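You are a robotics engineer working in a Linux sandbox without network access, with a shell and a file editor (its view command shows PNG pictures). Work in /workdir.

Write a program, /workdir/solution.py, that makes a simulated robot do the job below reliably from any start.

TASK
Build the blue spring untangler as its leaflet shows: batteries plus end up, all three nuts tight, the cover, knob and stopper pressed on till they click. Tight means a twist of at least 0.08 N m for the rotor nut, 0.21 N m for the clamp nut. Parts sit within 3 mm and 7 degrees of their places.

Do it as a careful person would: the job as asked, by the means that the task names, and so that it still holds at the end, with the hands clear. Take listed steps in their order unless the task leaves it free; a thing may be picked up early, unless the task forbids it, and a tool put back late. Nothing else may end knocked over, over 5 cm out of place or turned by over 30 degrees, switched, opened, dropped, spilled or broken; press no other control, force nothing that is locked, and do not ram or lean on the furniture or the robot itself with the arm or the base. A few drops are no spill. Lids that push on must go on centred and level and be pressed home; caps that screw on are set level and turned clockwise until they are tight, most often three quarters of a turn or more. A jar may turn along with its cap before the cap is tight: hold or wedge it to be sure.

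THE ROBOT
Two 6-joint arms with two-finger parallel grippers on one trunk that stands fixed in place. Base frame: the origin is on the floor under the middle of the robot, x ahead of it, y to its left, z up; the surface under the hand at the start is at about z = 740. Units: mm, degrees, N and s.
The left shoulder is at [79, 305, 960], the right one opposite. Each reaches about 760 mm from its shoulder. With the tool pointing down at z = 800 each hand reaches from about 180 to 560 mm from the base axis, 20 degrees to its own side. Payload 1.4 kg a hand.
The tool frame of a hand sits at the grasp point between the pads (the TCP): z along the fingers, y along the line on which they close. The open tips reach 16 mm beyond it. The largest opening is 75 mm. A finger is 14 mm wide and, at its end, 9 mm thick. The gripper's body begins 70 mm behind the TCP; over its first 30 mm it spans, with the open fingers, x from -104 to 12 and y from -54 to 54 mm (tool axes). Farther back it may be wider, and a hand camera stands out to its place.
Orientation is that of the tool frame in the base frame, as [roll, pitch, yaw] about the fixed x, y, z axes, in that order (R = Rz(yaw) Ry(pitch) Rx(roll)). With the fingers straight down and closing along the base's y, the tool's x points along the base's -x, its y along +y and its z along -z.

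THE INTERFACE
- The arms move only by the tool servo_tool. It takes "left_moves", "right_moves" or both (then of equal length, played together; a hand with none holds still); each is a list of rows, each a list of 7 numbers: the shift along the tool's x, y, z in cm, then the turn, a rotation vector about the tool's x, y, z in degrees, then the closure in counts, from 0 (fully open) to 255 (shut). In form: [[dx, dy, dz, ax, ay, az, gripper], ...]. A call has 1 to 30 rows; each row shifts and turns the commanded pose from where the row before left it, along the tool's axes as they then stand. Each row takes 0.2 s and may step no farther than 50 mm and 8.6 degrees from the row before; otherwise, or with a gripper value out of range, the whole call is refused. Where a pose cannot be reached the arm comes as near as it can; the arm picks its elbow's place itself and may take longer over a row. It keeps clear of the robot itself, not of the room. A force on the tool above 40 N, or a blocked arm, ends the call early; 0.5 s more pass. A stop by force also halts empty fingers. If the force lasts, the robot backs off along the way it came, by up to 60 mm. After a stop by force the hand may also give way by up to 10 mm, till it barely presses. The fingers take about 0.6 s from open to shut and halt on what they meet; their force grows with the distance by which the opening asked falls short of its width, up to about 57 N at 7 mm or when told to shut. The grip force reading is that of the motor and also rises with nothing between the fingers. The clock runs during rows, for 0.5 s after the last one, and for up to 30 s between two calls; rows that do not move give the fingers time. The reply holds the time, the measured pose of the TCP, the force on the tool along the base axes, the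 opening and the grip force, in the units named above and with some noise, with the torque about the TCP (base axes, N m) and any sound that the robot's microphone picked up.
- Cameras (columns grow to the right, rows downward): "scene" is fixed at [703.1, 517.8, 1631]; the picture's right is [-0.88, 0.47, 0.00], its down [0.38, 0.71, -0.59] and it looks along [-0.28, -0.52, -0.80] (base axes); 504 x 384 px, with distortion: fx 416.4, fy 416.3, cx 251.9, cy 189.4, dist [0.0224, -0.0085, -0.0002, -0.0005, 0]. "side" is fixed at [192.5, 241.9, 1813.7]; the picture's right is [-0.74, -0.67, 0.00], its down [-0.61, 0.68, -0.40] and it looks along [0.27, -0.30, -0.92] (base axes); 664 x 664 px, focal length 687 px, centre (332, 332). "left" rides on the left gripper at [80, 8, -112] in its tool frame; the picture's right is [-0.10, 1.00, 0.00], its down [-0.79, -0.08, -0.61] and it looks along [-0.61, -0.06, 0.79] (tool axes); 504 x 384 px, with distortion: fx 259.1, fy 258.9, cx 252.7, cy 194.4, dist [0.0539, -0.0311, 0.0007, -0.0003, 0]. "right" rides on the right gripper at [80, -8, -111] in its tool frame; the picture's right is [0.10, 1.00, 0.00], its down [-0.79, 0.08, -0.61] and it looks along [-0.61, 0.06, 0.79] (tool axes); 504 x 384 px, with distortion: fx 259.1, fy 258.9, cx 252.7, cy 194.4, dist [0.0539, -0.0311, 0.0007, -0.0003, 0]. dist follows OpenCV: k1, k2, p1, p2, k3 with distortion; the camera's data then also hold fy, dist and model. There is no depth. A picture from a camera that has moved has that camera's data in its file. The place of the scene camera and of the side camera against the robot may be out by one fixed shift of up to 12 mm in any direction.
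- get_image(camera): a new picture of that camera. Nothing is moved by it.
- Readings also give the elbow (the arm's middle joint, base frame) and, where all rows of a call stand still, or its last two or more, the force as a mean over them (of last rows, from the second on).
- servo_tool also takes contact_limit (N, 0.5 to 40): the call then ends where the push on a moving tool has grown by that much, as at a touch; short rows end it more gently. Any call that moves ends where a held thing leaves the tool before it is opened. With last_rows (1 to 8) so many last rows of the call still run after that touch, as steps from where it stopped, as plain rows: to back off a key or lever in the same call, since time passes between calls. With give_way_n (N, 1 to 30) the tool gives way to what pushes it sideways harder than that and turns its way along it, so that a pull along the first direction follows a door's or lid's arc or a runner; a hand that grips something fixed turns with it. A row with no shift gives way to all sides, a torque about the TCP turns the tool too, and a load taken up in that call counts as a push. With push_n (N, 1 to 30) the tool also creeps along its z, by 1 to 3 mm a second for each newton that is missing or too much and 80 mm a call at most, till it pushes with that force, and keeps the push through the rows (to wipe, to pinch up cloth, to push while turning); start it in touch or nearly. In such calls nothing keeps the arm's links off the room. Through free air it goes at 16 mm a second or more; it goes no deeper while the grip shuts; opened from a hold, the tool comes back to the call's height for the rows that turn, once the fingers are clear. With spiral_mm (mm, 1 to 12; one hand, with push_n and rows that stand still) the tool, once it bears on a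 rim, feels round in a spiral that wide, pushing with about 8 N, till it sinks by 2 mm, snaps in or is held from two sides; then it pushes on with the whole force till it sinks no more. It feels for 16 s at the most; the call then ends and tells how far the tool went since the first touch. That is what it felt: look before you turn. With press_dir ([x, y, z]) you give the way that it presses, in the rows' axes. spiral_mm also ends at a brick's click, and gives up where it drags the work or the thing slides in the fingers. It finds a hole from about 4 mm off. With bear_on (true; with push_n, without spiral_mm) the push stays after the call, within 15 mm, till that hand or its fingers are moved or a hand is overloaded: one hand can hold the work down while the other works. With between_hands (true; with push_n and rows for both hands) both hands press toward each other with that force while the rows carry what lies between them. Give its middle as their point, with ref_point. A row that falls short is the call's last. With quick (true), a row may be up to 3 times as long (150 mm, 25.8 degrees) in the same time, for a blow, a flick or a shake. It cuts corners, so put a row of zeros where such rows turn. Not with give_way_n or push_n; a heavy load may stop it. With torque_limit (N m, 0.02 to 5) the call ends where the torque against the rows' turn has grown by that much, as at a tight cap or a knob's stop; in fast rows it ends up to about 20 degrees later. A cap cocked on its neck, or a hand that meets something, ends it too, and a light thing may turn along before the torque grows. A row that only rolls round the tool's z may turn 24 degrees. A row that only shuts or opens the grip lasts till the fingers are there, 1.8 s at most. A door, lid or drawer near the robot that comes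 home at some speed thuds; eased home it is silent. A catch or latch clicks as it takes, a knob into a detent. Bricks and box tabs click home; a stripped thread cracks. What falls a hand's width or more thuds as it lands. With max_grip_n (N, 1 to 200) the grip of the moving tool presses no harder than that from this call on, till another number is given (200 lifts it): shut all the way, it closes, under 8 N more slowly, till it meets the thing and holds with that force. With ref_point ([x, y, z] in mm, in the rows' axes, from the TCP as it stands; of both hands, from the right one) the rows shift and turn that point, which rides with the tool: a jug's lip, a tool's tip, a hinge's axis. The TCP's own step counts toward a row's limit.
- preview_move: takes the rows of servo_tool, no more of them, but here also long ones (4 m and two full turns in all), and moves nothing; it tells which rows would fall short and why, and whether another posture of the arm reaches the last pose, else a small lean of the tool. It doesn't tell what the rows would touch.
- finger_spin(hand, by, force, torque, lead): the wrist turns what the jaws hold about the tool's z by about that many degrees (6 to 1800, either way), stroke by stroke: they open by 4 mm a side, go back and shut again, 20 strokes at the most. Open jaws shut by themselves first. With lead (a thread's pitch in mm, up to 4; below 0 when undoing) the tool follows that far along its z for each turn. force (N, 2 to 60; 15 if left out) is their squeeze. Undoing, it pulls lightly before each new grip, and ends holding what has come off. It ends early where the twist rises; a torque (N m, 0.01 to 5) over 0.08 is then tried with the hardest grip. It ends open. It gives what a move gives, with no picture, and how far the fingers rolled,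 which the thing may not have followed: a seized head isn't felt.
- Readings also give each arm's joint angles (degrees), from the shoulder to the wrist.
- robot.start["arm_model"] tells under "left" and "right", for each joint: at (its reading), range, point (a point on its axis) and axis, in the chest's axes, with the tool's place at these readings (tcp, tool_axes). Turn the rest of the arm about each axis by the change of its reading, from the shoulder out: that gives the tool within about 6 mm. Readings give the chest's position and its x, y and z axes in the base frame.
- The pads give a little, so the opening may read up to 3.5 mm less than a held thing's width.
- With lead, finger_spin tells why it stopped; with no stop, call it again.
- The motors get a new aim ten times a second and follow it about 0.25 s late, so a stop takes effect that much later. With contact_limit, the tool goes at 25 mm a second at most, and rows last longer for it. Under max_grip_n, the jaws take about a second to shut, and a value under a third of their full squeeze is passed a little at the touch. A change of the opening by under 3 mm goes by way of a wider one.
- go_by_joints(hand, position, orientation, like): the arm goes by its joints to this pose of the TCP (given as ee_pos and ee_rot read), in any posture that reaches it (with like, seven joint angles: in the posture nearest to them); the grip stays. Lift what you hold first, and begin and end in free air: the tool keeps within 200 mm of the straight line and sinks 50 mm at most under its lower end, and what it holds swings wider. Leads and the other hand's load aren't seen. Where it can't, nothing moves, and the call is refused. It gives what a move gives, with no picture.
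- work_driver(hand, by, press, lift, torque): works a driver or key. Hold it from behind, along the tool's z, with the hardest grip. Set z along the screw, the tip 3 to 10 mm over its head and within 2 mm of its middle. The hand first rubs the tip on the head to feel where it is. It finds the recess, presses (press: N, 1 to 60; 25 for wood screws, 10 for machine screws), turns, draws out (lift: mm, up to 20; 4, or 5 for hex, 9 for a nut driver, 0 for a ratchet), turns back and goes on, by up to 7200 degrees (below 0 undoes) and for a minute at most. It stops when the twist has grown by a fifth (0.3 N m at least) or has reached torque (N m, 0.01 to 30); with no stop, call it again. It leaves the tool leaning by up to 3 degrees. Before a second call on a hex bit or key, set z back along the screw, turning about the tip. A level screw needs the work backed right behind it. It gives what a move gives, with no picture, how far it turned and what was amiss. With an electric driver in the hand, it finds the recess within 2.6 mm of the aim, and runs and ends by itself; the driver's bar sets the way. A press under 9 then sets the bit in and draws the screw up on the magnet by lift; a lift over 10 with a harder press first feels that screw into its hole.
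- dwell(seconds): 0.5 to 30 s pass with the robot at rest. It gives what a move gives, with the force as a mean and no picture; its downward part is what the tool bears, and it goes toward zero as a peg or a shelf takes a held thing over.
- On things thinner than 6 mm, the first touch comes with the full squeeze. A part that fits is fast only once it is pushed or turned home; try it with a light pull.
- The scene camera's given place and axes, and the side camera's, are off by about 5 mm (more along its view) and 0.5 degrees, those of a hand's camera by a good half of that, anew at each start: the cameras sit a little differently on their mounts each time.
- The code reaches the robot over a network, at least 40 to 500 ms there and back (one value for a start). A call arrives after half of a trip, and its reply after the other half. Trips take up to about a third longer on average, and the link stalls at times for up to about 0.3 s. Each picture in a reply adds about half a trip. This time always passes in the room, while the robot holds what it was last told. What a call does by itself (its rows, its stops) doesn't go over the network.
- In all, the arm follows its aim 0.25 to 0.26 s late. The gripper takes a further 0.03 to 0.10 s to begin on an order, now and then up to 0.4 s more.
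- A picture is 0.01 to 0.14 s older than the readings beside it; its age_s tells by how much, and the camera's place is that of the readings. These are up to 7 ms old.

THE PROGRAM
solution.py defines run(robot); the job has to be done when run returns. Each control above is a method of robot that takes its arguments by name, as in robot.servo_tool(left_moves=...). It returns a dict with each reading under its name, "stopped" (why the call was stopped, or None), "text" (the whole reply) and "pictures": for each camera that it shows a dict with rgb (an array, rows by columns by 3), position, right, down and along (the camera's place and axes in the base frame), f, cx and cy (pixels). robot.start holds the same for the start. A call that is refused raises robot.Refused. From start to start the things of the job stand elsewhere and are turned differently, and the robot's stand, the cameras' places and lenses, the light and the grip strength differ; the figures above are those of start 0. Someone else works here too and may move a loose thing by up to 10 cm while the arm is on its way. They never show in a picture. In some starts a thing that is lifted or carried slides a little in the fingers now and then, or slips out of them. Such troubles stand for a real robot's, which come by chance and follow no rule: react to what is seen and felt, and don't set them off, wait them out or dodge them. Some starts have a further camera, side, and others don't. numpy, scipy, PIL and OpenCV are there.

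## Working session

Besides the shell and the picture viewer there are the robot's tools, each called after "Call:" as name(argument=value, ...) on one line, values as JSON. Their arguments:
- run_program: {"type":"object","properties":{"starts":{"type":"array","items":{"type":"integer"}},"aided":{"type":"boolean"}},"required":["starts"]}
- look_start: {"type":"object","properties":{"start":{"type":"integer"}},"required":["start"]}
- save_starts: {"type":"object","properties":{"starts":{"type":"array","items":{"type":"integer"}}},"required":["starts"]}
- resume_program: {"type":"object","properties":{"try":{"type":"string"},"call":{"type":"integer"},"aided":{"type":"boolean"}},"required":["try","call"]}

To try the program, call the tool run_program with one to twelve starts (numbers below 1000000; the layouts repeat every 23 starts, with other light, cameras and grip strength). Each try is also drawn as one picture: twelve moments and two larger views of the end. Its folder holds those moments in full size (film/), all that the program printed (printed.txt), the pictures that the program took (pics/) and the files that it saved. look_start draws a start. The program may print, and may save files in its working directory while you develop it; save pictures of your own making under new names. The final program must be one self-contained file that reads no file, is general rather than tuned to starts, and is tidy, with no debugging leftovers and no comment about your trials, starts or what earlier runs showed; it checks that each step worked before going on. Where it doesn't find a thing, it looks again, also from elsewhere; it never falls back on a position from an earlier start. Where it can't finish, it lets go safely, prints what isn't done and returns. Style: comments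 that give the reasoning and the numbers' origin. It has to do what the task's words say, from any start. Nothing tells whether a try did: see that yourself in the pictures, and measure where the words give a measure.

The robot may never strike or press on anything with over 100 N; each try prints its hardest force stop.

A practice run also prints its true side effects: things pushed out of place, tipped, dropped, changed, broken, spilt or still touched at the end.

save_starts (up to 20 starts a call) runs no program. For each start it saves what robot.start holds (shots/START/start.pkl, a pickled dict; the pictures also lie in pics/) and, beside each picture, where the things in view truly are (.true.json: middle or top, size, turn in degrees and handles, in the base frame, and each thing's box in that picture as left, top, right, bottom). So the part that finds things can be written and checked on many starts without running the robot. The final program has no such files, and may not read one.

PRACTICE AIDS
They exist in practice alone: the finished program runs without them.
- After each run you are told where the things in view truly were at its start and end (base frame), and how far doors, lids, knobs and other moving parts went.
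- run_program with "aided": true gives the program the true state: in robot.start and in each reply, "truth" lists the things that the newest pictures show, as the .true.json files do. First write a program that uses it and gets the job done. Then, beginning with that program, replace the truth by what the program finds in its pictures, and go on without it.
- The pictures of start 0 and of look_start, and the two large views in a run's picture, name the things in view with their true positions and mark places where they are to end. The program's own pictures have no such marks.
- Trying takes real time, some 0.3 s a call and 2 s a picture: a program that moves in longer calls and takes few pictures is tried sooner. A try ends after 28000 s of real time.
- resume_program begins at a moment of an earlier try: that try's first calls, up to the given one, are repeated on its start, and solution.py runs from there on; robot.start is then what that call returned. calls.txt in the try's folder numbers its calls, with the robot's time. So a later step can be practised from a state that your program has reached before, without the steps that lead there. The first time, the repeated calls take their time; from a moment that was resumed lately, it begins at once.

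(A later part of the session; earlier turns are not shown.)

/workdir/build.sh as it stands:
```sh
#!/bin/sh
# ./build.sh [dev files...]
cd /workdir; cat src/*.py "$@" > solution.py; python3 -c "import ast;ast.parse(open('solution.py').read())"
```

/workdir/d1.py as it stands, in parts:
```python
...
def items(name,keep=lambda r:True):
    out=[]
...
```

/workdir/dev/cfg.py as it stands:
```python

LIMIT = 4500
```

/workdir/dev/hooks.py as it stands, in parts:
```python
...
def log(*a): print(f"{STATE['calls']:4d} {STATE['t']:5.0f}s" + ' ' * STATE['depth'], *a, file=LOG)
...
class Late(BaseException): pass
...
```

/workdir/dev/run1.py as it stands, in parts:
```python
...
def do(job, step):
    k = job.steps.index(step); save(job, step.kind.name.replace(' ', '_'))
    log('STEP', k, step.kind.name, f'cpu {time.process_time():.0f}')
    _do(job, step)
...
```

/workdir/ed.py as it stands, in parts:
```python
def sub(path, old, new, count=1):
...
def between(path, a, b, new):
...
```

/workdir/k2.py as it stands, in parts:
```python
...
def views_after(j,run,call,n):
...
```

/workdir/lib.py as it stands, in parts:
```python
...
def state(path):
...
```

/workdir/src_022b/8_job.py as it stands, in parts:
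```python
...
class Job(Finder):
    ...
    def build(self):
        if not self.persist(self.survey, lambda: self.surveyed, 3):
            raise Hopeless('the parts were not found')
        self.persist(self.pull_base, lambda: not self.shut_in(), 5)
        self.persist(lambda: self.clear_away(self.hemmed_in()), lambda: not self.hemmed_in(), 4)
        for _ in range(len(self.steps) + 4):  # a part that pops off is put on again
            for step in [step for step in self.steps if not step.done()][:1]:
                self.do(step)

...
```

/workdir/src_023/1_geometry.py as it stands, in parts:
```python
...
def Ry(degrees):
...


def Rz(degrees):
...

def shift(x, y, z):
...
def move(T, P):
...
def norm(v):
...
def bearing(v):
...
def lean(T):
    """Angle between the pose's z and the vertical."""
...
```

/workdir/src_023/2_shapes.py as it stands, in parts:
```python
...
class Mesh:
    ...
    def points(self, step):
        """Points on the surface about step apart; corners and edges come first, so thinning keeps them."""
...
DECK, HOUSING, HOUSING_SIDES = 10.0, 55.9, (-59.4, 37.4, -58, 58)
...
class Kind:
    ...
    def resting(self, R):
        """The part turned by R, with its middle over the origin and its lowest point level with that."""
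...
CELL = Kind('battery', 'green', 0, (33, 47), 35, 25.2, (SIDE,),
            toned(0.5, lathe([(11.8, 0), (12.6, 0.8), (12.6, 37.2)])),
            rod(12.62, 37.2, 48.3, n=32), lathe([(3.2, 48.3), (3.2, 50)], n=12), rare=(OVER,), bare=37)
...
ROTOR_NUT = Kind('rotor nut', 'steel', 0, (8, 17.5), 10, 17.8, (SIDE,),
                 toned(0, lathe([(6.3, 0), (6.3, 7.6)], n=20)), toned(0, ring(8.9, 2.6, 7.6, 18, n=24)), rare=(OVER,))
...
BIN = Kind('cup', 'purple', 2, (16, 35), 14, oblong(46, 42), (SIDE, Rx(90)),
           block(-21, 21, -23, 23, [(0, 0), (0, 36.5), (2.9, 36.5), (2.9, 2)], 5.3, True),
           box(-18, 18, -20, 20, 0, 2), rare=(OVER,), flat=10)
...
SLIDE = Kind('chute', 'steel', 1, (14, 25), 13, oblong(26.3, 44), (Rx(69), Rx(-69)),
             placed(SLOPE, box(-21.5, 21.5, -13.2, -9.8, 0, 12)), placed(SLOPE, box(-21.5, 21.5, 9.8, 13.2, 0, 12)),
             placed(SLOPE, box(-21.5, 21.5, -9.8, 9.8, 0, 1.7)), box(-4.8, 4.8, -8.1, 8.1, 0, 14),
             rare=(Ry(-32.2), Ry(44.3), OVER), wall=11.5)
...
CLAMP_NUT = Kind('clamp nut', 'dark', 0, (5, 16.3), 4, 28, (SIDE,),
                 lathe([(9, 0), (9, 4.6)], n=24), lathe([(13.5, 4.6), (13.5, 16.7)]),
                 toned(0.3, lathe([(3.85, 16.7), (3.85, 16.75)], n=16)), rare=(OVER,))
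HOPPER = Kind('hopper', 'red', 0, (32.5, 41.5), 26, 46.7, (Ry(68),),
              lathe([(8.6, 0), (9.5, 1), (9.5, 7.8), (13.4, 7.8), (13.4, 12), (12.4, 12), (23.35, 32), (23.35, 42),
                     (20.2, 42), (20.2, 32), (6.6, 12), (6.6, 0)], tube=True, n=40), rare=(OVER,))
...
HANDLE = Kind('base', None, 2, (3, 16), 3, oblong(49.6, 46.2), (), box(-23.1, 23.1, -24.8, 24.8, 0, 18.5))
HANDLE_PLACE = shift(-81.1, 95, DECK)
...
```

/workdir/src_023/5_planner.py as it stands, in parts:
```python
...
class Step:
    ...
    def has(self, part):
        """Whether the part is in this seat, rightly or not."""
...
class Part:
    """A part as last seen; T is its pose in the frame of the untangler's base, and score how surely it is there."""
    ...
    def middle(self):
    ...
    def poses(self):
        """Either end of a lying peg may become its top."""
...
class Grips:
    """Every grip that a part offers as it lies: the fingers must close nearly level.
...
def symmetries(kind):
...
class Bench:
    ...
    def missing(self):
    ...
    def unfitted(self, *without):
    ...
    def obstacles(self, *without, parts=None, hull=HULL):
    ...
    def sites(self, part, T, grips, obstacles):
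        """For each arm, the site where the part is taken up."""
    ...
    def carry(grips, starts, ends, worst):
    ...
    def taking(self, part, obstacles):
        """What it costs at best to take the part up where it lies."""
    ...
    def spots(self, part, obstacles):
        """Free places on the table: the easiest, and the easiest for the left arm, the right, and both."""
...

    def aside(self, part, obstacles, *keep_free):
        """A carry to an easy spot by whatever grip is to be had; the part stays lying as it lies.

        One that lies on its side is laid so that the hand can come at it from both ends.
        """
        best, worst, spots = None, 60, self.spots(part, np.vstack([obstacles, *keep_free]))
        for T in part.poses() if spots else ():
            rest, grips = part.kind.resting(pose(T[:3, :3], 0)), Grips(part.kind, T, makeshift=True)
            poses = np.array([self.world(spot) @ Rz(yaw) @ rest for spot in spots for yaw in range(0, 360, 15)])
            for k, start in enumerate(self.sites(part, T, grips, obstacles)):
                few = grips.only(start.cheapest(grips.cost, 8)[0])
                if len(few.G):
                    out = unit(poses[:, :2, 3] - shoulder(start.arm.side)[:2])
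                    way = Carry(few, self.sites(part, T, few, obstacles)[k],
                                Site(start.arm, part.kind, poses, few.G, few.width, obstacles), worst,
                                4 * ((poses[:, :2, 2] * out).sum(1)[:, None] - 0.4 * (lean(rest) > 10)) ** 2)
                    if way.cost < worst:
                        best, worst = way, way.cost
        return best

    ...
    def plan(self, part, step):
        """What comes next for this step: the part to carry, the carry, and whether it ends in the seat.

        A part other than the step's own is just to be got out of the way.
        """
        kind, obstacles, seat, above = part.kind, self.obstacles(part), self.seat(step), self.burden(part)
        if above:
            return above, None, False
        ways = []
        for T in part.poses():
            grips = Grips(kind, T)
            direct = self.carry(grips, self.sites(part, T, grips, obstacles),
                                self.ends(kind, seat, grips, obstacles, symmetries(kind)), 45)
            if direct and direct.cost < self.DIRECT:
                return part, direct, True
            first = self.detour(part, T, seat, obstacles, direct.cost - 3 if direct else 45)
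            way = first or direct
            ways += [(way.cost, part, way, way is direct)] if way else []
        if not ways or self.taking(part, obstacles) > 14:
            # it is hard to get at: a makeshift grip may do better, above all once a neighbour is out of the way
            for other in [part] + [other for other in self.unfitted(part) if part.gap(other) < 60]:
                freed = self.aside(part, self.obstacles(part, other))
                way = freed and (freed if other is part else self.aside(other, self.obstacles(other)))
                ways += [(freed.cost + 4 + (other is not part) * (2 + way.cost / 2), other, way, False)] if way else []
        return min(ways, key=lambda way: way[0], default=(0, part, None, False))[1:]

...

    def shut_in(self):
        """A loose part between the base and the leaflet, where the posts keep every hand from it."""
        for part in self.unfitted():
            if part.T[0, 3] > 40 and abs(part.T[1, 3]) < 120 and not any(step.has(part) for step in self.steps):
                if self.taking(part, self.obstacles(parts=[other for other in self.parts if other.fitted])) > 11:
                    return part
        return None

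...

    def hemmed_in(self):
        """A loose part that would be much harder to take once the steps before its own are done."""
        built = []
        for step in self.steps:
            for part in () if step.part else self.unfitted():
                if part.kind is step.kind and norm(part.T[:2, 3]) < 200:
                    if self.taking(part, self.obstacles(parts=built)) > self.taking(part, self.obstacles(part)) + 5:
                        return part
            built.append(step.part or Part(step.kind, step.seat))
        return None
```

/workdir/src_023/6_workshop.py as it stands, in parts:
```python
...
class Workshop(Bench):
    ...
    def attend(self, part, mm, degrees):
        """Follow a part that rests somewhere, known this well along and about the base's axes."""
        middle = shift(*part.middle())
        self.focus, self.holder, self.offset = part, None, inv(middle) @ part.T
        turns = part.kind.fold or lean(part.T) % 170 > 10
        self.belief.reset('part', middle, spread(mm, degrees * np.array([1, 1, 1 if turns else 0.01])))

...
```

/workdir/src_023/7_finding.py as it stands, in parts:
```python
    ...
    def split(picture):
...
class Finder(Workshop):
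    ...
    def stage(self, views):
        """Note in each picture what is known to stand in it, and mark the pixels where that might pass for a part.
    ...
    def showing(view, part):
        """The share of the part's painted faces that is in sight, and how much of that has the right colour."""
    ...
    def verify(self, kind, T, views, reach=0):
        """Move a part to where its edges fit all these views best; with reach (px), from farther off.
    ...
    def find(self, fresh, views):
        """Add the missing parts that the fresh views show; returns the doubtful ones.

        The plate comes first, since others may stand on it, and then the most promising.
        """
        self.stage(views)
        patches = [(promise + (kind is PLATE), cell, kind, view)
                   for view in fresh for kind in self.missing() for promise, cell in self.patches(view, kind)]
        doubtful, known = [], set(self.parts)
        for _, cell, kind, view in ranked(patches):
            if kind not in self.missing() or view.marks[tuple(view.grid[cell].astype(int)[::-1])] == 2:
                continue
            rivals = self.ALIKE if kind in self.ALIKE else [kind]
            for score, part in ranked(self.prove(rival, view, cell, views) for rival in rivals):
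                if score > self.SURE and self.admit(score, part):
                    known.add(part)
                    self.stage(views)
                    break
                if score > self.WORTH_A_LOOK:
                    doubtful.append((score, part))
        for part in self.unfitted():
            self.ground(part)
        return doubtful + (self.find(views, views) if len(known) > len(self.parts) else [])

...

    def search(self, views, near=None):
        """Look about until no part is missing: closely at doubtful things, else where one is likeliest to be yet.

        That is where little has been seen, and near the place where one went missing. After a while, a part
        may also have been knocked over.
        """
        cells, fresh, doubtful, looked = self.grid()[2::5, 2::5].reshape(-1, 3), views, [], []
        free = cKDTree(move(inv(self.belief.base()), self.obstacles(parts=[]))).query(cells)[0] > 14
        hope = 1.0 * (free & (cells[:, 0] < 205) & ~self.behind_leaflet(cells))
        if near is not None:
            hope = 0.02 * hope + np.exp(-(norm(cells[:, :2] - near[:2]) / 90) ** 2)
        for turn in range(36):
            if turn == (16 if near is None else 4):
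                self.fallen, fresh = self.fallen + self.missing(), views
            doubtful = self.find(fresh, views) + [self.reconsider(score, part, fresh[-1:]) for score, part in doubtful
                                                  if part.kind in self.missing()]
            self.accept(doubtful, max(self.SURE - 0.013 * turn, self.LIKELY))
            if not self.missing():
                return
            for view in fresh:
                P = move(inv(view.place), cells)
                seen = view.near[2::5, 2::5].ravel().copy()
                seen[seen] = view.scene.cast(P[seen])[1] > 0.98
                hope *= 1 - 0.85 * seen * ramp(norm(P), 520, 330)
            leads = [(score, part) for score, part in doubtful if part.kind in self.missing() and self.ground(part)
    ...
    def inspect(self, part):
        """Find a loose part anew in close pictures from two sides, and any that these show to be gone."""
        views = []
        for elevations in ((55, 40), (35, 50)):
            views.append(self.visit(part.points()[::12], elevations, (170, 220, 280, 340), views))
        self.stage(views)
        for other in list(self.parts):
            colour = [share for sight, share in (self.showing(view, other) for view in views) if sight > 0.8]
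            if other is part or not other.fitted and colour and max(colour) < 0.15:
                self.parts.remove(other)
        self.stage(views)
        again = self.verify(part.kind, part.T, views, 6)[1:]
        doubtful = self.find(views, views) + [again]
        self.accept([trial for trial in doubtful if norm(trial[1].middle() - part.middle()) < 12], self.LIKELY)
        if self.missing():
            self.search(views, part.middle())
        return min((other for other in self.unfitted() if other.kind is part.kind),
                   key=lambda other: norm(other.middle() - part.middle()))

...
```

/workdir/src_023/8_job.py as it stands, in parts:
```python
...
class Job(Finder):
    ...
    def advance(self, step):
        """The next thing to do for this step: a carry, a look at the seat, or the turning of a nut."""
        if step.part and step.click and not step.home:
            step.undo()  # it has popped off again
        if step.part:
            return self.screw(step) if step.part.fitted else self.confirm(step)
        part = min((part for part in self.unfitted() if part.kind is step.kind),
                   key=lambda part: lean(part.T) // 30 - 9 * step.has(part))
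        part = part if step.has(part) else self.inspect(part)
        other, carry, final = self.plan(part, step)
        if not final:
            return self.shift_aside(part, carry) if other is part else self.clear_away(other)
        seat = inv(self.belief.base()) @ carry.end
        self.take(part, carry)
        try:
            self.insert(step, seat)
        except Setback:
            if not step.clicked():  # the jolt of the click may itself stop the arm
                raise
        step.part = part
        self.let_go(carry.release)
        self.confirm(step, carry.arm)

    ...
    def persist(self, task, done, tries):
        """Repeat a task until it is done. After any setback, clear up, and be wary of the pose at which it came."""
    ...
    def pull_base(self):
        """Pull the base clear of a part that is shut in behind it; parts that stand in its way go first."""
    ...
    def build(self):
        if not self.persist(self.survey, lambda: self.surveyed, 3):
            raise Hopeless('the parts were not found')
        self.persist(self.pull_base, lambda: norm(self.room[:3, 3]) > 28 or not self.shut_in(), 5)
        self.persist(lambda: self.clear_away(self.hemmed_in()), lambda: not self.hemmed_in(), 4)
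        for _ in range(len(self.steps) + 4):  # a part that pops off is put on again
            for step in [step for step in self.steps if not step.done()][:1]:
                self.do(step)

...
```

```bash
cd /workdir && python3 - <<'E'
from ed import *
# A: turn a lying part end for end about the middle of its paint
sub('7',"""            middle = shift(*part.middle())
            trials +=""","""            middle = shift(*move(part.T, [0, 0, min(kind.bare, kind.height) / 2]))  # of its paint, which was matched
            trials +=""")
# B: known parts that are shown to be gone
sub('7','''    def search(self, views, near=None):''','''    def forget(self, views, least):
        """Strike off the loose parts that are gone from all the views, so many or more, that show their place.

        One that was pushed a little leaves some of its colour there, but few of its edges. Returns whether any was.
        """
        before = len(self.parts)
        self.stage(views)
        for part in self.unfitted():
            sights = [(view, *self.showing(view, part)) for view in views]
            colour = {view: share for view, sight, share in sights if sight > 0.8}
            if len(colour) >= least and max(colour.values()) < 0.6:
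                self.parts.remove(part)
                self.stage(views)
                if any(share > 0.15 and self.verify(part.kind, part.T, [view], 5)[1] > 0.25
                       for view, share in colour.items()):
                    self.parts.append(part)
                    self.stage(views)
        return len(self.parts) < before

    def search(self, views, near=None):''')
sub('7','''        That is where little has been seen, and near the place where one went missing. After a while, a part
        may also have been knocked over.
''','''        That is where little has been seen, and near the place where one went missing. It may have taken the place
        of another as it fell; and after a while, it may also have been knocked over.
''')
sub('7','''                self.fallen, fresh = self.fallen + self.missing(), views
''','''                self.fallen, fresh = self.fallen + self.missing(), views
            if near is not None and self.forget(views, 2):
                fresh = views
''')
between('7','''        self.stage(views)
        for other in list(self.parts):
            colour =''','''        again = self.verify''','''        self.parts.remove(part)
        self.forget(views, 1)
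''')
# C: a part on its head
sub('5','''    def aside(self, part''','''    def tipping(self, part, obstacles):
        """A carry that lays a part that stands on its head on its side; let go 20 degrees short, it topples there."""
        kind, grips, best, worst = part.kind, Grips(part.kind, part.T), None, 45
        starts, tipped = self.sites(part, part.T, grips, obstacles), kind.resting(Ry(110))
        for spot in self.spots(part, obstacles):
            for yaw in range(0, 360, 20):
                ends = self.ends(kind, spot @ Rz(yaw) @ tipped, grips, obstacles, symmetries(kind))
                best = self.carry(grips, starts, ends, best.cost if best else worst) or best
        return best

    def aside(self, part''')
sub('5','''        ways = []
        for T in part.poses():
            grips = Grips(kind, T)
''','''        if lean(part.T) > 150:
            return part, self.tipping(part, obstacles) or self.aside(part, obstacles), False
        ways = []
        for T in part.poses():
            grips = Grips(kind, T)
''')
# D: pulling the base in the middle of the job
between('5','    def shut_in(self):','    def hemmed_in','''    def machine(self):
        """Points of the base with all that is fitted to it."""
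        return np.vstack([self.HULL] + [part.points() for part in self.parts if part.fitted])

    def shut_in(self):
        """A loose part between the base and the leaflet, where the posts keep every hand from it.

        Once the base has been pulled away there is no more to be done about that, and none counts.
        """
        for part in self.unfitted() if norm(self.room[:3, 3]) < 28 else ():
            if part.T[0, 3] > 40 and abs(part.T[1, 3]) < 120 and not any(step.has(part) for step in self.steps):
                if self.taking(part, self.obstacles(parts=[], hull=self.machine())) > 11:
                    return part
        return None

    def slide(self, part):
        """The best shift of the base to free such a part, the space that it sweeps, and the parts that stand in that.

        It ends 38 mm from where it stood at first, toward the robot, which keeps it within 5 cm of its place.
        """
        plans = []
        for heading in range(130, 211, 20):
            way = move(self.room @ Rz(heading), [38, 0, 0]) * [1, 1, 0]
            swept = np.vstack([self.HULL + way / 2, self.HULL + way])
            near = cKDTree(swept[:, :2])
            hit = [other for other in self.unfitted(part) if near.query(other.points()[:, :2])[0].min() < 10]
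            plans.append((self.obstacles(parts=[], hull=self.machine() + way), way, swept, hit))
        costs = [self.taking(part, obstacles) for obstacles, *_ in plans]
        if np.isinf(costs).all():
            costs = [getattr(self.aside(part, obstacles), 'cost', np.inf) for obstacles, *_ in plans]
        return plans[np.argmin([cost + 5 * len(hit) for cost, (*_, hit) in zip(costs, plans)])][1:]

    def hauling(self, way):
        """The carry that takes the base by its handle along this way."""
        grips, loose, rest = Grips(HANDLE, np.eye(4)), self.unfitted(), self.machine()
        rest = rest[(np.abs(rest - HANDLE_PLACE[:3, 3]).max(1) > 29) | (rest[:, 2] < DECK + 1)]
        starts = self.sites(Part(HANDLE, HANDLE_PLACE), HANDLE_PLACE, grips, self.obstacles(parts=loose, hull=rest))
        ends = self.ends(HANDLE, shift(*way) @ HANDLE_PLACE, grips, self.obstacles(parts=loose, hull=rest + way),
                         np.array([0]))
        return self.carry(grips, starts, ends, 45)

''')
sub('8','''        self.persist(self.pull_base, lambda: norm(self.room[:3, 3]) > 28 or not self.shut_in(), 5)
''','''        self.persist(self.pull_base, lambda: not self.shut_in(), 5)
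''')
sub('8','''        if not final:
            return self.shift_aside''','''        if other is part and getattr(carry, 'cost', np.inf) > 20 and self.shut_in() is part:  # it has only now got there
            return self.pull_base()
        if not final:
            return self.shift_aside''')
sub('5',"kind, grips, best, worst = part.kind, Grips(part.kind, part.T), None, 45","kind, grips, best = part.kind, Grips(part.kind, part.T), None")
sub('5',"best.cost if best else worst) or best","best.cost if best else 45) or best")
E
grep -n "class View" -A14 src/3_vision.py | head -30
cat > k3.py <<'E'
from lib import *
from k2 import views_after
import time
t=time.time()
def ct(c):
    if c is None: return 'NONE'
    T = c.start @ c.G; U = c.end @ c.G; f = lambda T: f"{bearing(-T[:3, 0]):.0f}/{math.degrees(math.asin(-T[2, 0])):.0f}"
    return f"{c.arm.hand} cost {c.cost:.0f} {f(T)}>{f(U)} open {c.opening:.0f}/{c.release:.0f} tcp {c.G[:3, 3]} end {c.end[:3,3]} lean {lean(c.end):.0f} t {time.time()-t:.0f}"
if __name__=='__main__':
    run='023_start193'
    j=state(glob.glob(f'runs/{run}/state_0063*')[0])
    p=[p for p in j.unfitted() if p.kind is CELL][0]; j.parts.remove(p); j.fallen=[CELL]
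    V=views_after(j,run,82,8); it=iter(V)
    def visit(*a):
        v=next(it); print('visit',v.call); return v
    j.visit=visit
    j.search([],p.middle())
    for q in j.parts:
        if q.kind in (CELL,BIN): print(q.kind.name,q.middle(),q.T[:3,2],q.score)
    p=[p for p in j.unfitted() if p.kind is CELL][0]
    r=j.plan(p,j.steps[1]); print(r[0].kind.name,ct(r[1]),r[2])
    j=state(glob.glob(f'runs/{run}/state_*_end.pkl')[0])
    p=[p for p in j.unfitted() if p.kind is CELL][0]
    r=j.plan(p,j.steps[1]); print(r[0].kind.name,ct(r[1]),r[2])
    for k,kind in ((6,ROTOR_NUT),(9,BIN),(11,SLIDE),(13,CLAMP_NUT),(15,HOPPER)):
        q=[q for q in j.unfitted() if q.kind is kind][0]; keep=q.T; q.T=shift(*q.T[:2,3],0)@Rz(bearing(q.T[:,0]))@kind.rests[-1]
        r=j.plan(q,j.steps[k]); print(kind.name,r[0].kind.name,ct(r[1]),r[2]); q.T=keep
E
cat > k4.py <<'E'
from k3 import *
j=state('runs/023_start203/state_0174_end.pkl')
p=j.shut_in(); way,swept,hit=j.slide(p); print(way,[h.kind.name for h in hit],ct(j.hauling(way)))
for n in (3,4,7,11,15):
    for s in j.steps[2:n]:
        if not s.part:
            s.part=[q for q in j.unfitted() if q.kind is s.kind][0]; s.part.T=s.seat; s.part.fitted=True
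    print(n,ct(j.hauling(way)))
E
(python3 k4.py > k4.txt 2>&1 &); timeout 400 python3 k3.py; cat k4.txt
```

```text
10:class View:
11-    """One picture with its lens. T is the camera's pose; hidden marks the pixels that are not to be used."""
12-
13-    def __init__(self, picture):
14-        self.rgb, self.T = picture['rgb'], camera_pose(picture)
15-        self.f = np.array([picture['f'], picture.get('fy', picture['f'])])
16-        self.c = np.array([picture['cx'], picture['cy']])
17-        self.dist = np.array(picture.get('dist', np.zeros(5)), float)
18-        self.size = np.array(self.rgb.shape[1::-1])
19-        self.hidden = np.zeros(self.rgb.shape[:2], np.uint8)
20-        # the root evens out edges in light and in shade; differences of hue count double
21-        root = np.sqrt(cv2.GaussianBlur(self.rgb.astype(np.float32), (0, 0), 0.55) + 8) * 12
22-        grey = root.mean(2, keepdims=True)
23-        self.img = grey * 0.7 + (root - grey) * 1.6
24-
visit 84
visit 86
visit 88
battery [ 20.8 102.2  35. ] [0. 0. 1.] 1.0
cup [-188.4  280.5   18.2] [0. 0. 1.] 0.7849540418539291
battery [-131.6  267.5   12.6] [-1.  -0.1  0. ] 0.8692722328467752
battery left cost 1 6/0>-84/0 open 41/41 tcp [-10.   0.  41.] end [436.8 384.2 752.6] lean 90 t 24 False
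battery left cost 7 -90/50>-100/-20 open 41/41 tcp [ 0.  7. 32.] end [301.3 -35.8 768.1] lean 110 t 30 False
rotor nut rotor nut right cost 10 41/50>60/-20 open 34/34 tcp [ 5.4 -4.5  0. ] end [ 455.1 -292.5  754.5] lean 110 t 37 False
cup cup left cost 9 -26/40>-60/-30 open 62/62 tcp [-5.  0. 17.] end [443.7 393.2 772.2] lean 110 t 40 False
chute chute right cost 25 5/40>5/40 open 35/42 tcp [5. 0. 2.] end [ 474.7 -263.8  767.5] lean 180 t 68 False
clamp nut clamp nut left cost 7 -73/50>-20/-20 open 44/44 tcp [ 2.4  6.6 -1. ] end [312.4  56.7 758.4] lean 110 t 74 False
hopper hopper left cost 6 -41/50>-20/-20 open 63/63 tcp [ 5.4  4.5 23.5] end [323.5  64.6 776.3] lean 110 t 80 False
```

```bash
cd /workdir && sleep 5; cat k4.txt; pgrep -f k4.py; cat > k5.py <<'E'
from lib import *
from k2 import views_after
import sys
for run in sys.argv[1:]:
    for f in sorted(glob.glob(f'runs/{run}/state_*'))[:-1]:
        j=state(f); call=int(f.split('_')[2]); V=views_after(j,run,call,2)
        if len(V)<2: continue
        j.stage(V); before=list(j.parts)
        old=[o for o in j.unfitted() for c in [[s for a,s in (j.showing(v,o) for v in V) if a>.8]] if c and max(c)<.15]
        j.forget(V,1); gone=[p for p in before if p not in j.parts]
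        if gone or old: print(run,f.split('/')[-1],'new',[p.kind.name for p in gone],'old',[p.kind.name for p in old],flush=True)
E
(timeout 200 python3 k5.py 023_start184 023_start195 023_start199 023_start191 > k2a.txt 2>&1 &) ; timeout 200 python3 k5.py 023_start186 023_start194 023_start196 023_start201 023_start202 > k2b.txt 2>&1; cat k2a.txt k2b.txt; cat k4.txt
```

```text
[-32.6  18.3   0. ] [] left cost 4 -91/20>-91/20 open 62/62 tcp [ 0.  1. 21.] end [424.6  63.2 750. ] lean 0 t 76
3 left cost 4 -91/20>-91/20 open 62/62 tcp [ 0.  1. 21.] end [424.6  63.2 750. ] lean 0 t 79
4 right cost 6 89/35>89/35 open 56/56 tcp [-0. -4. 21.] end [424.6  63.2 750. ] lean 0 t 82
7 right cost 6 89/35>89/35 open 56/56 tcp [-0. -4. 21.] end [424.6  63.2 750. ] lean 0 t 85
11 right cost 6 89/35>89/35 open 56/56 tcp [-0. -4. 21.] end [424.6  63.2 750. ] lean 0 t 90
15 left cost 8 -1/46>-1/46 open 66/66 tcp [-7.  0. 20.] end [424.6  63.2 750. ] lean 0 t 97
023_start184 state_0033_battery.pkl new ['battery'] old ['battery']
023_start184 state_0070_battery.pkl new ['speed knob'] old []
023_start195 state_0101_speed_knob.pkl new ['speed knob'] old ['speed knob']
023_start195 state_0143_battery_cover.pkl new ['peg'] old ['peg']
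023_start186 state_0579_peg.pkl new ['peg'] old []
023_start186 state_0621_peg.pkl new ['peg'] old ['peg']
023_start201 state_0027_battery.pkl new ['battery'] old ['battery']
[-32.6  18.3   0. ] [] left cost 4 -91/20>-91/20 open 62/62 tcp [ 0.  1. 21.] end [424.6  63.2 750. ] lean 0 t 76
3 left cost 4 -91/20>-91/20 open 62/62 tcp [ 0.  1. 21.] end [424.6  63.2 750. ] lean 0 t 79
4 right cost 6 89/35>89/35 open 56/56 tcp [-0. -4. 21.] end [424.6  63.2 750. ] lean 0 t 82
7 right cost 6 89/35>89/35 open 56/56 tcp [-0. -4. 21.] end [424.6  63.2 750. ] lean 0 t 85
11 right cost 6 89/35>89/35 open 56/56 tcp [-0. -4. 21.] end [424.6  63.2 750. ] lean 0 t 90
15 left cost 8 -1/46>-1/46 open 66/66 tcp [-7.  0. 20.] end [424.6  63.2 750. ] lean 0 t 97
```

```bash
cd /workdir && python3 - <<'E'
s=open('dev/run1.py').read()
s=s.replace("""    log('STEP', k,""","""    if k >= STOP: raise Late('enough')
    log('STEP', k,""")
open('dev/run1.py','w').write(s)
E
printf '\nLIMIT = 1500\nSTOP = 2\n' > dev/cfg.py && ./build.sh && python3 unused.py; awk 'length>120' solution.py; ./build.sh dev/hooks.py dev/cfg.py dev/run1.py
```

```text
def run 2668
attr __dict__ 597
attr __dict__ 1095
never passed mesh q
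        if other is part and getattr(carry, 'cost', np.inf) > 20 and self.shut_in() is part:  # it has only now got there
```

Call:
run_program(starts=[193,203,146,157,183,136], aided=true)

```text
start 193: the program ran to its end; ended at 292 s after 92 calls; force stops 0; side effects: none; picture: runs/024_start193/film.png
truly, at the start (base frame, mm): battery cell middle [328.0, 108.0, 765.0], turned 101.0 degrees; beater peg middle [323.0, 211.0, 756.0], turned 89.0 degrees; battery cell middle [452.0, 330.0, 765.0], turned 87.0 degrees; beater peg middle [544.0, -48.0, 756.0], turned 158.0 degrees; spacer ring middle [379.0, 227.0, 745.0], turned 109.0 degrees; beater rotor middle [667.0, 399.0, 748.0], turned -108.0 degrees; untangler drum middle [658.0, -175.0, 770.0], turned 109.0 degrees; outlet chute middle [414.0, -179.0, 763.0], turned -86.0 degrees; spring cup middle [381.0, 329.0, 759.0], turned -114.0 degrees; drum plate middle [629.0, -278.0, 744.0], turned -174.0 degrees; feed hopper middle [548.0, -116.0, 761.0], turned -98.0 degrees; battery cover middle [552.0, 406.0, 754.0], turned -170.0 degrees; speed knob middle [533.0, 241.0, 749.0], turned -131.0 degrees; rotor nut middle [372.0, 119.0, 749.0], turned -168.0 degrees; clamp nut middle [366.0, 20.0, 748.0], turned 75.0 degrees; clamp nut middle [390.0, -232.0, 748.0], turned -7.0 degrees
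truly, at the end (base frame, mm): battery cell middle [556.0, 157.0, 775.0], turned 170.0 degrees; beater peg middle [323.0, 211.0, 756.0], turned 89.0 degrees; battery cell middle [523.0, 157.0, 775.0], turned 69.0 degrees; beater peg middle [544.0, -48.0, 756.0], turned 158.0 degrees; spacer ring middle [379.0, 227.0, 745.0], turned 109.0 degrees; beater rotor middle [667.0, 399.0, 748.0], turned -108.0 degrees; untangler drum middle [658.0, -175.0, 770.0], turned 109.0 degrees; outlet chute middle [414.0, -179.0, 763.0], turned -86.0 degrees; spring cup middle [381.0, 329.0, 759.0], turned -114.0 degrees; drum plate middle [629.0, -278.0, 744.0], turned -174.0 degrees; feed hopper middle [548.0, -116.0, 761.0], turned -98.0 degrees; battery cover middle [552.0, 406.0, 754.0], turned -170.0 degrees; speed knob middle [533.0, 241.0, 749.0], turned -131.0 degrees; rotor nut middle [372.0, 119.0, 749.0], turned -168.0 degrees; clamp nut middle [366.0, 20.0, 748.0], turned 75.0 degrees; clamp nut middle [390.0, -232.0, 748.0], turned -7.0 degrees
The battery is in its place.
The battery is in its place.
Late('enough')
cpu 115 92 40 MB 272

start 203: the program ran to its end; ended at 266 s after 85 calls; force stops 0; side effects: none; picture: runs/024_start203/film.png
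truly, at the start (base frame, mm): battery cell middle [519.0, 159.0, 765.0], turned -132.0 degrees; beater peg middle [622.0, -231.0, 756.0], turned 27.0 degrees; battery cell middle [664.0, 259.0, 765.0], turned 117.0 degrees; beater peg middle [415.0, -345.0, 756.0], turned -44.0 degrees; spacer ring middle [386.0, 300.0, 745.0], turned 115.0 degrees; beater rotor middle [493.0, 262.0, 748.0], turned -83.0 degrees; untangler drum middle [547.0, -274.0, 770.0], turned -177.0 degrees; outlet chute middle [446.0, -413.0, 754.0], turned -150.0 degrees; spring cup middle [316.0, 206.0, 759.0], turned 76.0 degrees; drum plate middle [588.0, -181.0, 744.0], turned -6.0 degrees; feed hopper middle [671.0, -297.0, 761.0], turned 21.0 degrees; battery cover middle [601.0, 205.0, 754.0], turned -91.0 degrees; speed knob middle [580.0, 316.0, 749.0], turned 49.0 degrees; rotor nut middle [455.0, -334.0, 749.0], turned 4.0 degrees; clamp nut middle [323.0, 32.0, 748.0], turned 40.0 degrees; clamp nut middle [354.0, -57.0, 748.0], turned 157.0 degrees
truly, at the end (base frame, mm): battery cell middle [556.0, 57.0, 775.0], turned -172.0 degrees; beater peg middle [622.0, -231.0, 756.0], turned 27.0 degrees; battery cell middle [523.0, 58.0, 775.0], turned 97.0 degrees; beater peg middle [415.0, -345.0, 756.0], turned -44.0 degrees; spacer ring middle [386.0, 300.0, 745.0], turned 115.0 degrees; beater rotor middle [493.0, 262.0, 748.0], turned -83.0 degrees; untangler drum middle [547.0, -274.0, 770.0], turned -177.0 degrees; outlet chute middle [446.0, -413.0, 754.0], turned -150.0 degrees; spring cup middle [316.0, 206.0, 759.0], turned 76.0 degrees; drum plate middle [588.0, -181.0, 744.0], turned -6.0 degrees; feed hopper middle [671.0, -297.0, 761.0], turned 21.0 degrees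; battery cover middle [601.0, 205.0, 754.0], turned -91.0 degrees; speed knob middle [580.0, 316.0, 749.0], turned 49.0 degrees; rotor nut middle [455.0, -334.0, 749.0], turned 4.0 degrees; clamp nut middle [323.0, 32.0, 748.0], turned 40.0 degrees; clamp nut middle [354.0, -57.0, 748.0], turned 157.0 degrees
The battery is in its place.
The battery is in its place.
Late('enough')
cpu 100 85 34 MB 273

start 146: the program ran to its end; ended at 283 s after 92 calls; force stops 0; side effects: none; picture: runs/024_start146/film.png
truly, at the start (base frame, mm): battery cell middle [520.0, 176.0, 765.0], turned -67.0 degrees; beater peg middle [339.0, -342.0, 756.0], turned -53.0 degrees; battery cell middle [591.0, 128.0, 765.0], turned 170.0 degrees; beater peg middle [559.0, -246.0, 756.0], turned -94.0 degrees; spacer ring middle [415.0, 247.0, 745.0], turned 156.0 degrees; beater rotor middle [469.0, 309.0, 748.0], turned 75.0 degrees; untangler drum middle [545.0, -323.0, 770.0], turned -49.0 degrees; outlet chute middle [330.0, -29.0, 754.0], turned 53.0 degrees; spring cup middle [357.0, 259.0, 759.0], turned -82.0 degrees; drum plate middle [559.0, -164.0, 744.0], turned 2.0 degrees; feed hopper middle [468.0, -407.0, 761.0], turned -105.0 degrees; battery cover middle [602.0, 216.0, 754.0], turned -158.0 degrees; speed knob middle [674.0, 257.0, 749.0], turned 172.0 degrees; rotor nut middle [613.0, -91.0, 749.0], turned 61.0 degrees; clamp nut middle [296.0, -126.0, 748.0], turned 124.0 degrees; clamp nut middle [367.0, 143.0, 748.0], turned 15.0 degrees
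truly, at the end (base frame, mm): battery cell middle [523.0, 57.0, 775.0], turned -81.0 degrees; beater peg middle [339.0, -342.0, 756.0], turned -53.0 degrees; battery cell middle [556.0, 57.0, 775.0], turned 138.0 degrees; beater peg middle [559.0, -246.0, 756.0], turned -94.0 degrees; spacer ring middle [415.0, 247.0, 745.0], turned 156.0 degrees; beater rotor middle [469.0, 309.0, 748.0], turned 75.0 degrees; untangler drum middle [545.0, -323.0, 770.0], turned -49.0 degrees; outlet chute middle [330.0, -29.0, 754.0], turned 53.0 degrees; spring cup middle [357.0, 259.0, 759.0], turned -82.0 degrees; drum plate middle [559.0, -164.0, 744.0], turned 2.0 degrees; feed hopper middle [468.0, -407.0, 761.0], turned -105.0 degrees; battery cover middle [602.0, 216.0, 754.0], turned -158.0 degrees; speed knob middle [674.0, 257.0, 749.0], turned 172.0 degrees; rotor nut middle [613.0, -91.0, 749.0], turned 61.0 degrees; clamp nut middle [367.0, 143.0, 748.0], turned 15.0 degrees; hopper stopper middle [291.0, 120.0, 753.0], turned 89.0 degrees
The battery is in its place.
The battery is in its place.
Late('enough')
cpu 105 92 39 MB 291

start 157: the program ran to its end; ended at 279 s after 97 calls; force stops 0; side effects: none; picture: runs/024_start157/film.png
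truly, at the start (base frame, mm): battery cell middle [519.0, 159.0, 765.0], turned -132.0 degrees; beater peg middle [622.0, -231.0, 756.0], turned 27.0 degrees; battery cell middle [664.0, 259.0, 765.0], turned 117.0 degrees; beater peg middle [415.0, -345.0, 756.0], turned -44.0 degrees; spacer ring middle [386.0, 300.0, 745.0], turned 115.0 degrees; beater rotor middle [493.0, 262.0, 748.0], turned -83.0 degrees; untangler drum middle [547.0, -274.0, 770.0], turned -177.0 degrees; outlet chute middle [446.0, -413.0, 754.0], turned -150.0 degrees; spring cup middle [316.0, 206.0, 759.0], turned 76.0 degrees; drum plate middle [588.0, -181.0, 744.0], turned -6.0 degrees; feed hopper middle [671.0, -297.0, 761.0], turned 21.0 degrees; battery cover middle [601.0, 205.0, 754.0], turned -91.0 degrees; speed knob middle [580.0, 316.0, 749.0], turned 49.0 degrees; rotor nut middle [455.0, -334.0, 749.0], turned 4.0 degrees; clamp nut middle [323.0, 32.0, 748.0], turned 40.0 degrees; clamp nut middle [354.0, -57.0, 748.0], turned 157.0 degrees
truly, at the end (base frame, mm): battery cell middle [557.0, 57.0, 775.0], turned -162.0 degrees; beater peg middle [622.0, -231.0, 756.0], turned 27.0 degrees; battery cell middle [523.0, 57.0, 775.0], turned 99.0 degrees; beater peg middle [415.0, -345.0, 756.0], turned -44.0 degrees; spacer ring middle [386.0, 300.0, 745.0], turned 115.0 degrees; beater rotor middle [493.0, 262.0, 748.0], turned -83.0 degrees; untangler drum middle [547.0, -274.0, 770.0], turned -177.0 degrees; outlet chute middle [446.0, -413.0, 754.0], turned -150.0 degrees; spring cup middle [316.0, 206.0, 759.0], turned 76.0 degrees; drum plate middle [588.0, -181.0, 744.0], turned -6.0 degrees; feed hopper middle [671.0, -297.0, 761.0], turned 21.0 degrees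; battery cover middle [601.0, 205.0, 754.0], turned -91.0 degrees; speed knob middle [580.0, 316.0, 749.0], turned 49.0 degrees; rotor nut middle [455.0, -334.0, 749.0], turned 4.0 degrees; clamp nut middle [323.0, 32.0, 748.0], turned 40.0 degrees; clamp nut middle [354.0, -57.0, 748.0], turned 157.0 degrees
The battery is in its place.
The battery is in its place.
Late('enough')
cpu 96 97 38 MB 274

start 183: the program ran to its end; ended at 280 s after 94 calls; force stops 0; side effects: none; picture: runs/024_start183/film.png
truly, at the start (base frame, mm): battery cell middle [468.0, 313.0, 765.0], turned -137.0 degrees; beater peg middle [507.0, -293.0, 756.0], turned -21.0 degrees; battery cell middle [586.0, 133.0, 765.0], turned -77.0 degrees; beater peg middle [324.0, -213.0, 756.0], turned 96.0 degrees; spacer ring middle [330.0, 229.0, 745.0], turned -83.0 degrees; beater rotor middle [684.0, 318.0, 748.0], turned 102.0 degrees; untangler drum middle [548.0, -379.0, 770.0], turned 160.0 degrees; outlet chute middle [371.0, -348.0, 754.0], turned -108.0 degrees; spring cup middle [494.0, 148.0, 759.0], turned 17.0 degrees; drum plate middle [558.0, -197.0, 744.0], turned -6.0 degrees; feed hopper middle [534.0, -191.0, 770.0], turned -153.0 degrees; battery cover middle [393.0, 157.0, 754.0], turned 18.0 degrees; speed knob middle [328.0, 139.0, 749.0], turned 138.0 degrees; rotor nut middle [359.0, -47.0, 749.0], turned -93.0 degrees; clamp nut middle [373.0, -105.0, 748.0], turned -10.0 degrees; clamp nut middle [267.0, -38.0, 748.0], turned 57.0 degrees
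truly, at the end (base frame, mm): battery cell middle [523.0, 57.0, 775.0], turned -159.0 degrees; beater peg middle [507.0, -293.0, 756.0], turned -21.0 degrees; battery cell middle [556.0, 57.0, 775.0], turned -107.0 degrees; beater peg middle [324.0, -213.0, 756.0], turned 96.0 degrees; spacer ring middle [330.0, 229.0, 745.0], turned -83.0 degrees; beater rotor middle [684.0, 318.0, 748.0], turned 102.0 degrees; untangler drum middle [548.0, -379.0, 770.0], turned 160.0 degrees; outlet chute middle [371.0, -348.0, 754.0], turned -108.0 degrees; spring cup middle [494.0, 148.0, 759.0], turned 17.0 degrees; drum plate middle [558.0, -197.0, 744.0], turned -6.0 degrees; feed hopper middle [534.0, -191.0, 770.0], turned -153.0 degrees; battery cover middle [393.0, 157.0, 754.0], turned 18.0 degrees; speed knob middle [328.0, 139.0, 749.0], turned 138.0 degrees; rotor nut middle [359.0, -47.0, 749.0], turned -93.0 degrees; clamp nut middle [373.0, -105.0, 748.0], turned -10.0 degrees; clamp nut middle [267.0, -38.0, 748.0], turned 57.0 degrees
The battery is in its place.
The battery is in its place.
Late('enough')
cpu 100 94 41 MB 326

start 136: the program ran to its end; ended at 485 s after 122 calls; force stops 0; side effects: none; picture: runs/024_start136/film.png
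truly, at the start (base frame, mm): battery cell middle [476.0, 326.0, 765.0], turned 52.0 degrees; beater peg middle [563.0, -294.0, 756.0], turned 48.0 degrees; battery cell middle [334.0, 120.0, 765.0], turned -16.0 degrees; beater peg middle [449.0, -336.0, 756.0], turned -154.0 degrees; spacer ring middle [497.0, 160.0, 745.0], turned -124.0 degrees; beater rotor middle [558.0, 230.0, 748.0], turned -67.0 degrees; untangler drum middle [524.0, -352.0, 770.0], turned 180.0 degrees; outlet chute middle [306.0, -216.0, 754.0], turned 131.0 degrees; spring cup middle [642.0, 243.0, 759.0], turned 93.0 degrees; drum plate middle [564.0, -225.0, 744.0], turned 16.0 degrees; feed hopper middle [576.0, -230.0, 770.0], turned -65.0 degrees; battery cover middle [320.0, 324.0, 754.0], turned 122.0 degrees; speed knob middle [561.0, 131.0, 749.0], turned -66.0 degrees; rotor nut middle [338.0, -72.0, 749.0], turned -13.0 degrees; clamp nut middle [311.0, 219.0, 748.0], turned 36.0 degrees; clamp nut middle [326.0, -117.0, 748.0], turned 16.0 degrees
truly, at the end (base frame, mm): battery cell middle [476.0, 326.0, 765.0], turned 52.0 degrees; beater peg middle [563.0, -294.0, 756.0], turned 48.0 degrees; battery cell middle [189.0, 103.0, 59.0], turned 92.0 degrees; beater peg middle [449.0, -336.0, 756.0], turned -154.0 degrees; spacer ring middle [497.0, 160.0, 745.0], turned -124.0 degrees; beater rotor middle [558.0, 230.0, 748.0], turned -67.0 degrees; untangler drum middle [524.0, -352.0, 770.0], turned 180.0 degrees; outlet chute middle [306.0, -216.0, 754.0], turned 131.0 degrees; spring cup middle [642.0, 243.0, 759.0], turned 93.0 degrees; drum plate middle [564.0, -225.0, 744.0], turned 16.0 degrees; feed hopper middle [576.0, -230.0, 770.0], turned -65.0 degrees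; battery cover middle [320.0, 324.0, 754.0], turned 122.0 degrees; speed knob middle [561.0, 131.0, 749.0], turned -66.0 degrees; rotor nut middle [338.0, -72.0, 749.0], turned -13.0 degrees; clamp nut middle [311.0, 219.0, 748.0], turned 36.0 degrees; clamp nut middle [326.0, -117.0, 748.0], turned 16.0 degrees
Setback: the left arm was stopped: stopped in row 11 (left hand): the held thing left the tool; the commanded pose is now the measured one
the battery has slipped from the fingers
Giving up: not to be found: battery
Not done: battery, battery, speed knob, battery cover, spacer, rotor, rotor nut, peg, peg, cup, drum, chute, plate, clamp nut, clamp nut, hopper, stopper
cpu 242 122 53 MB 317
```

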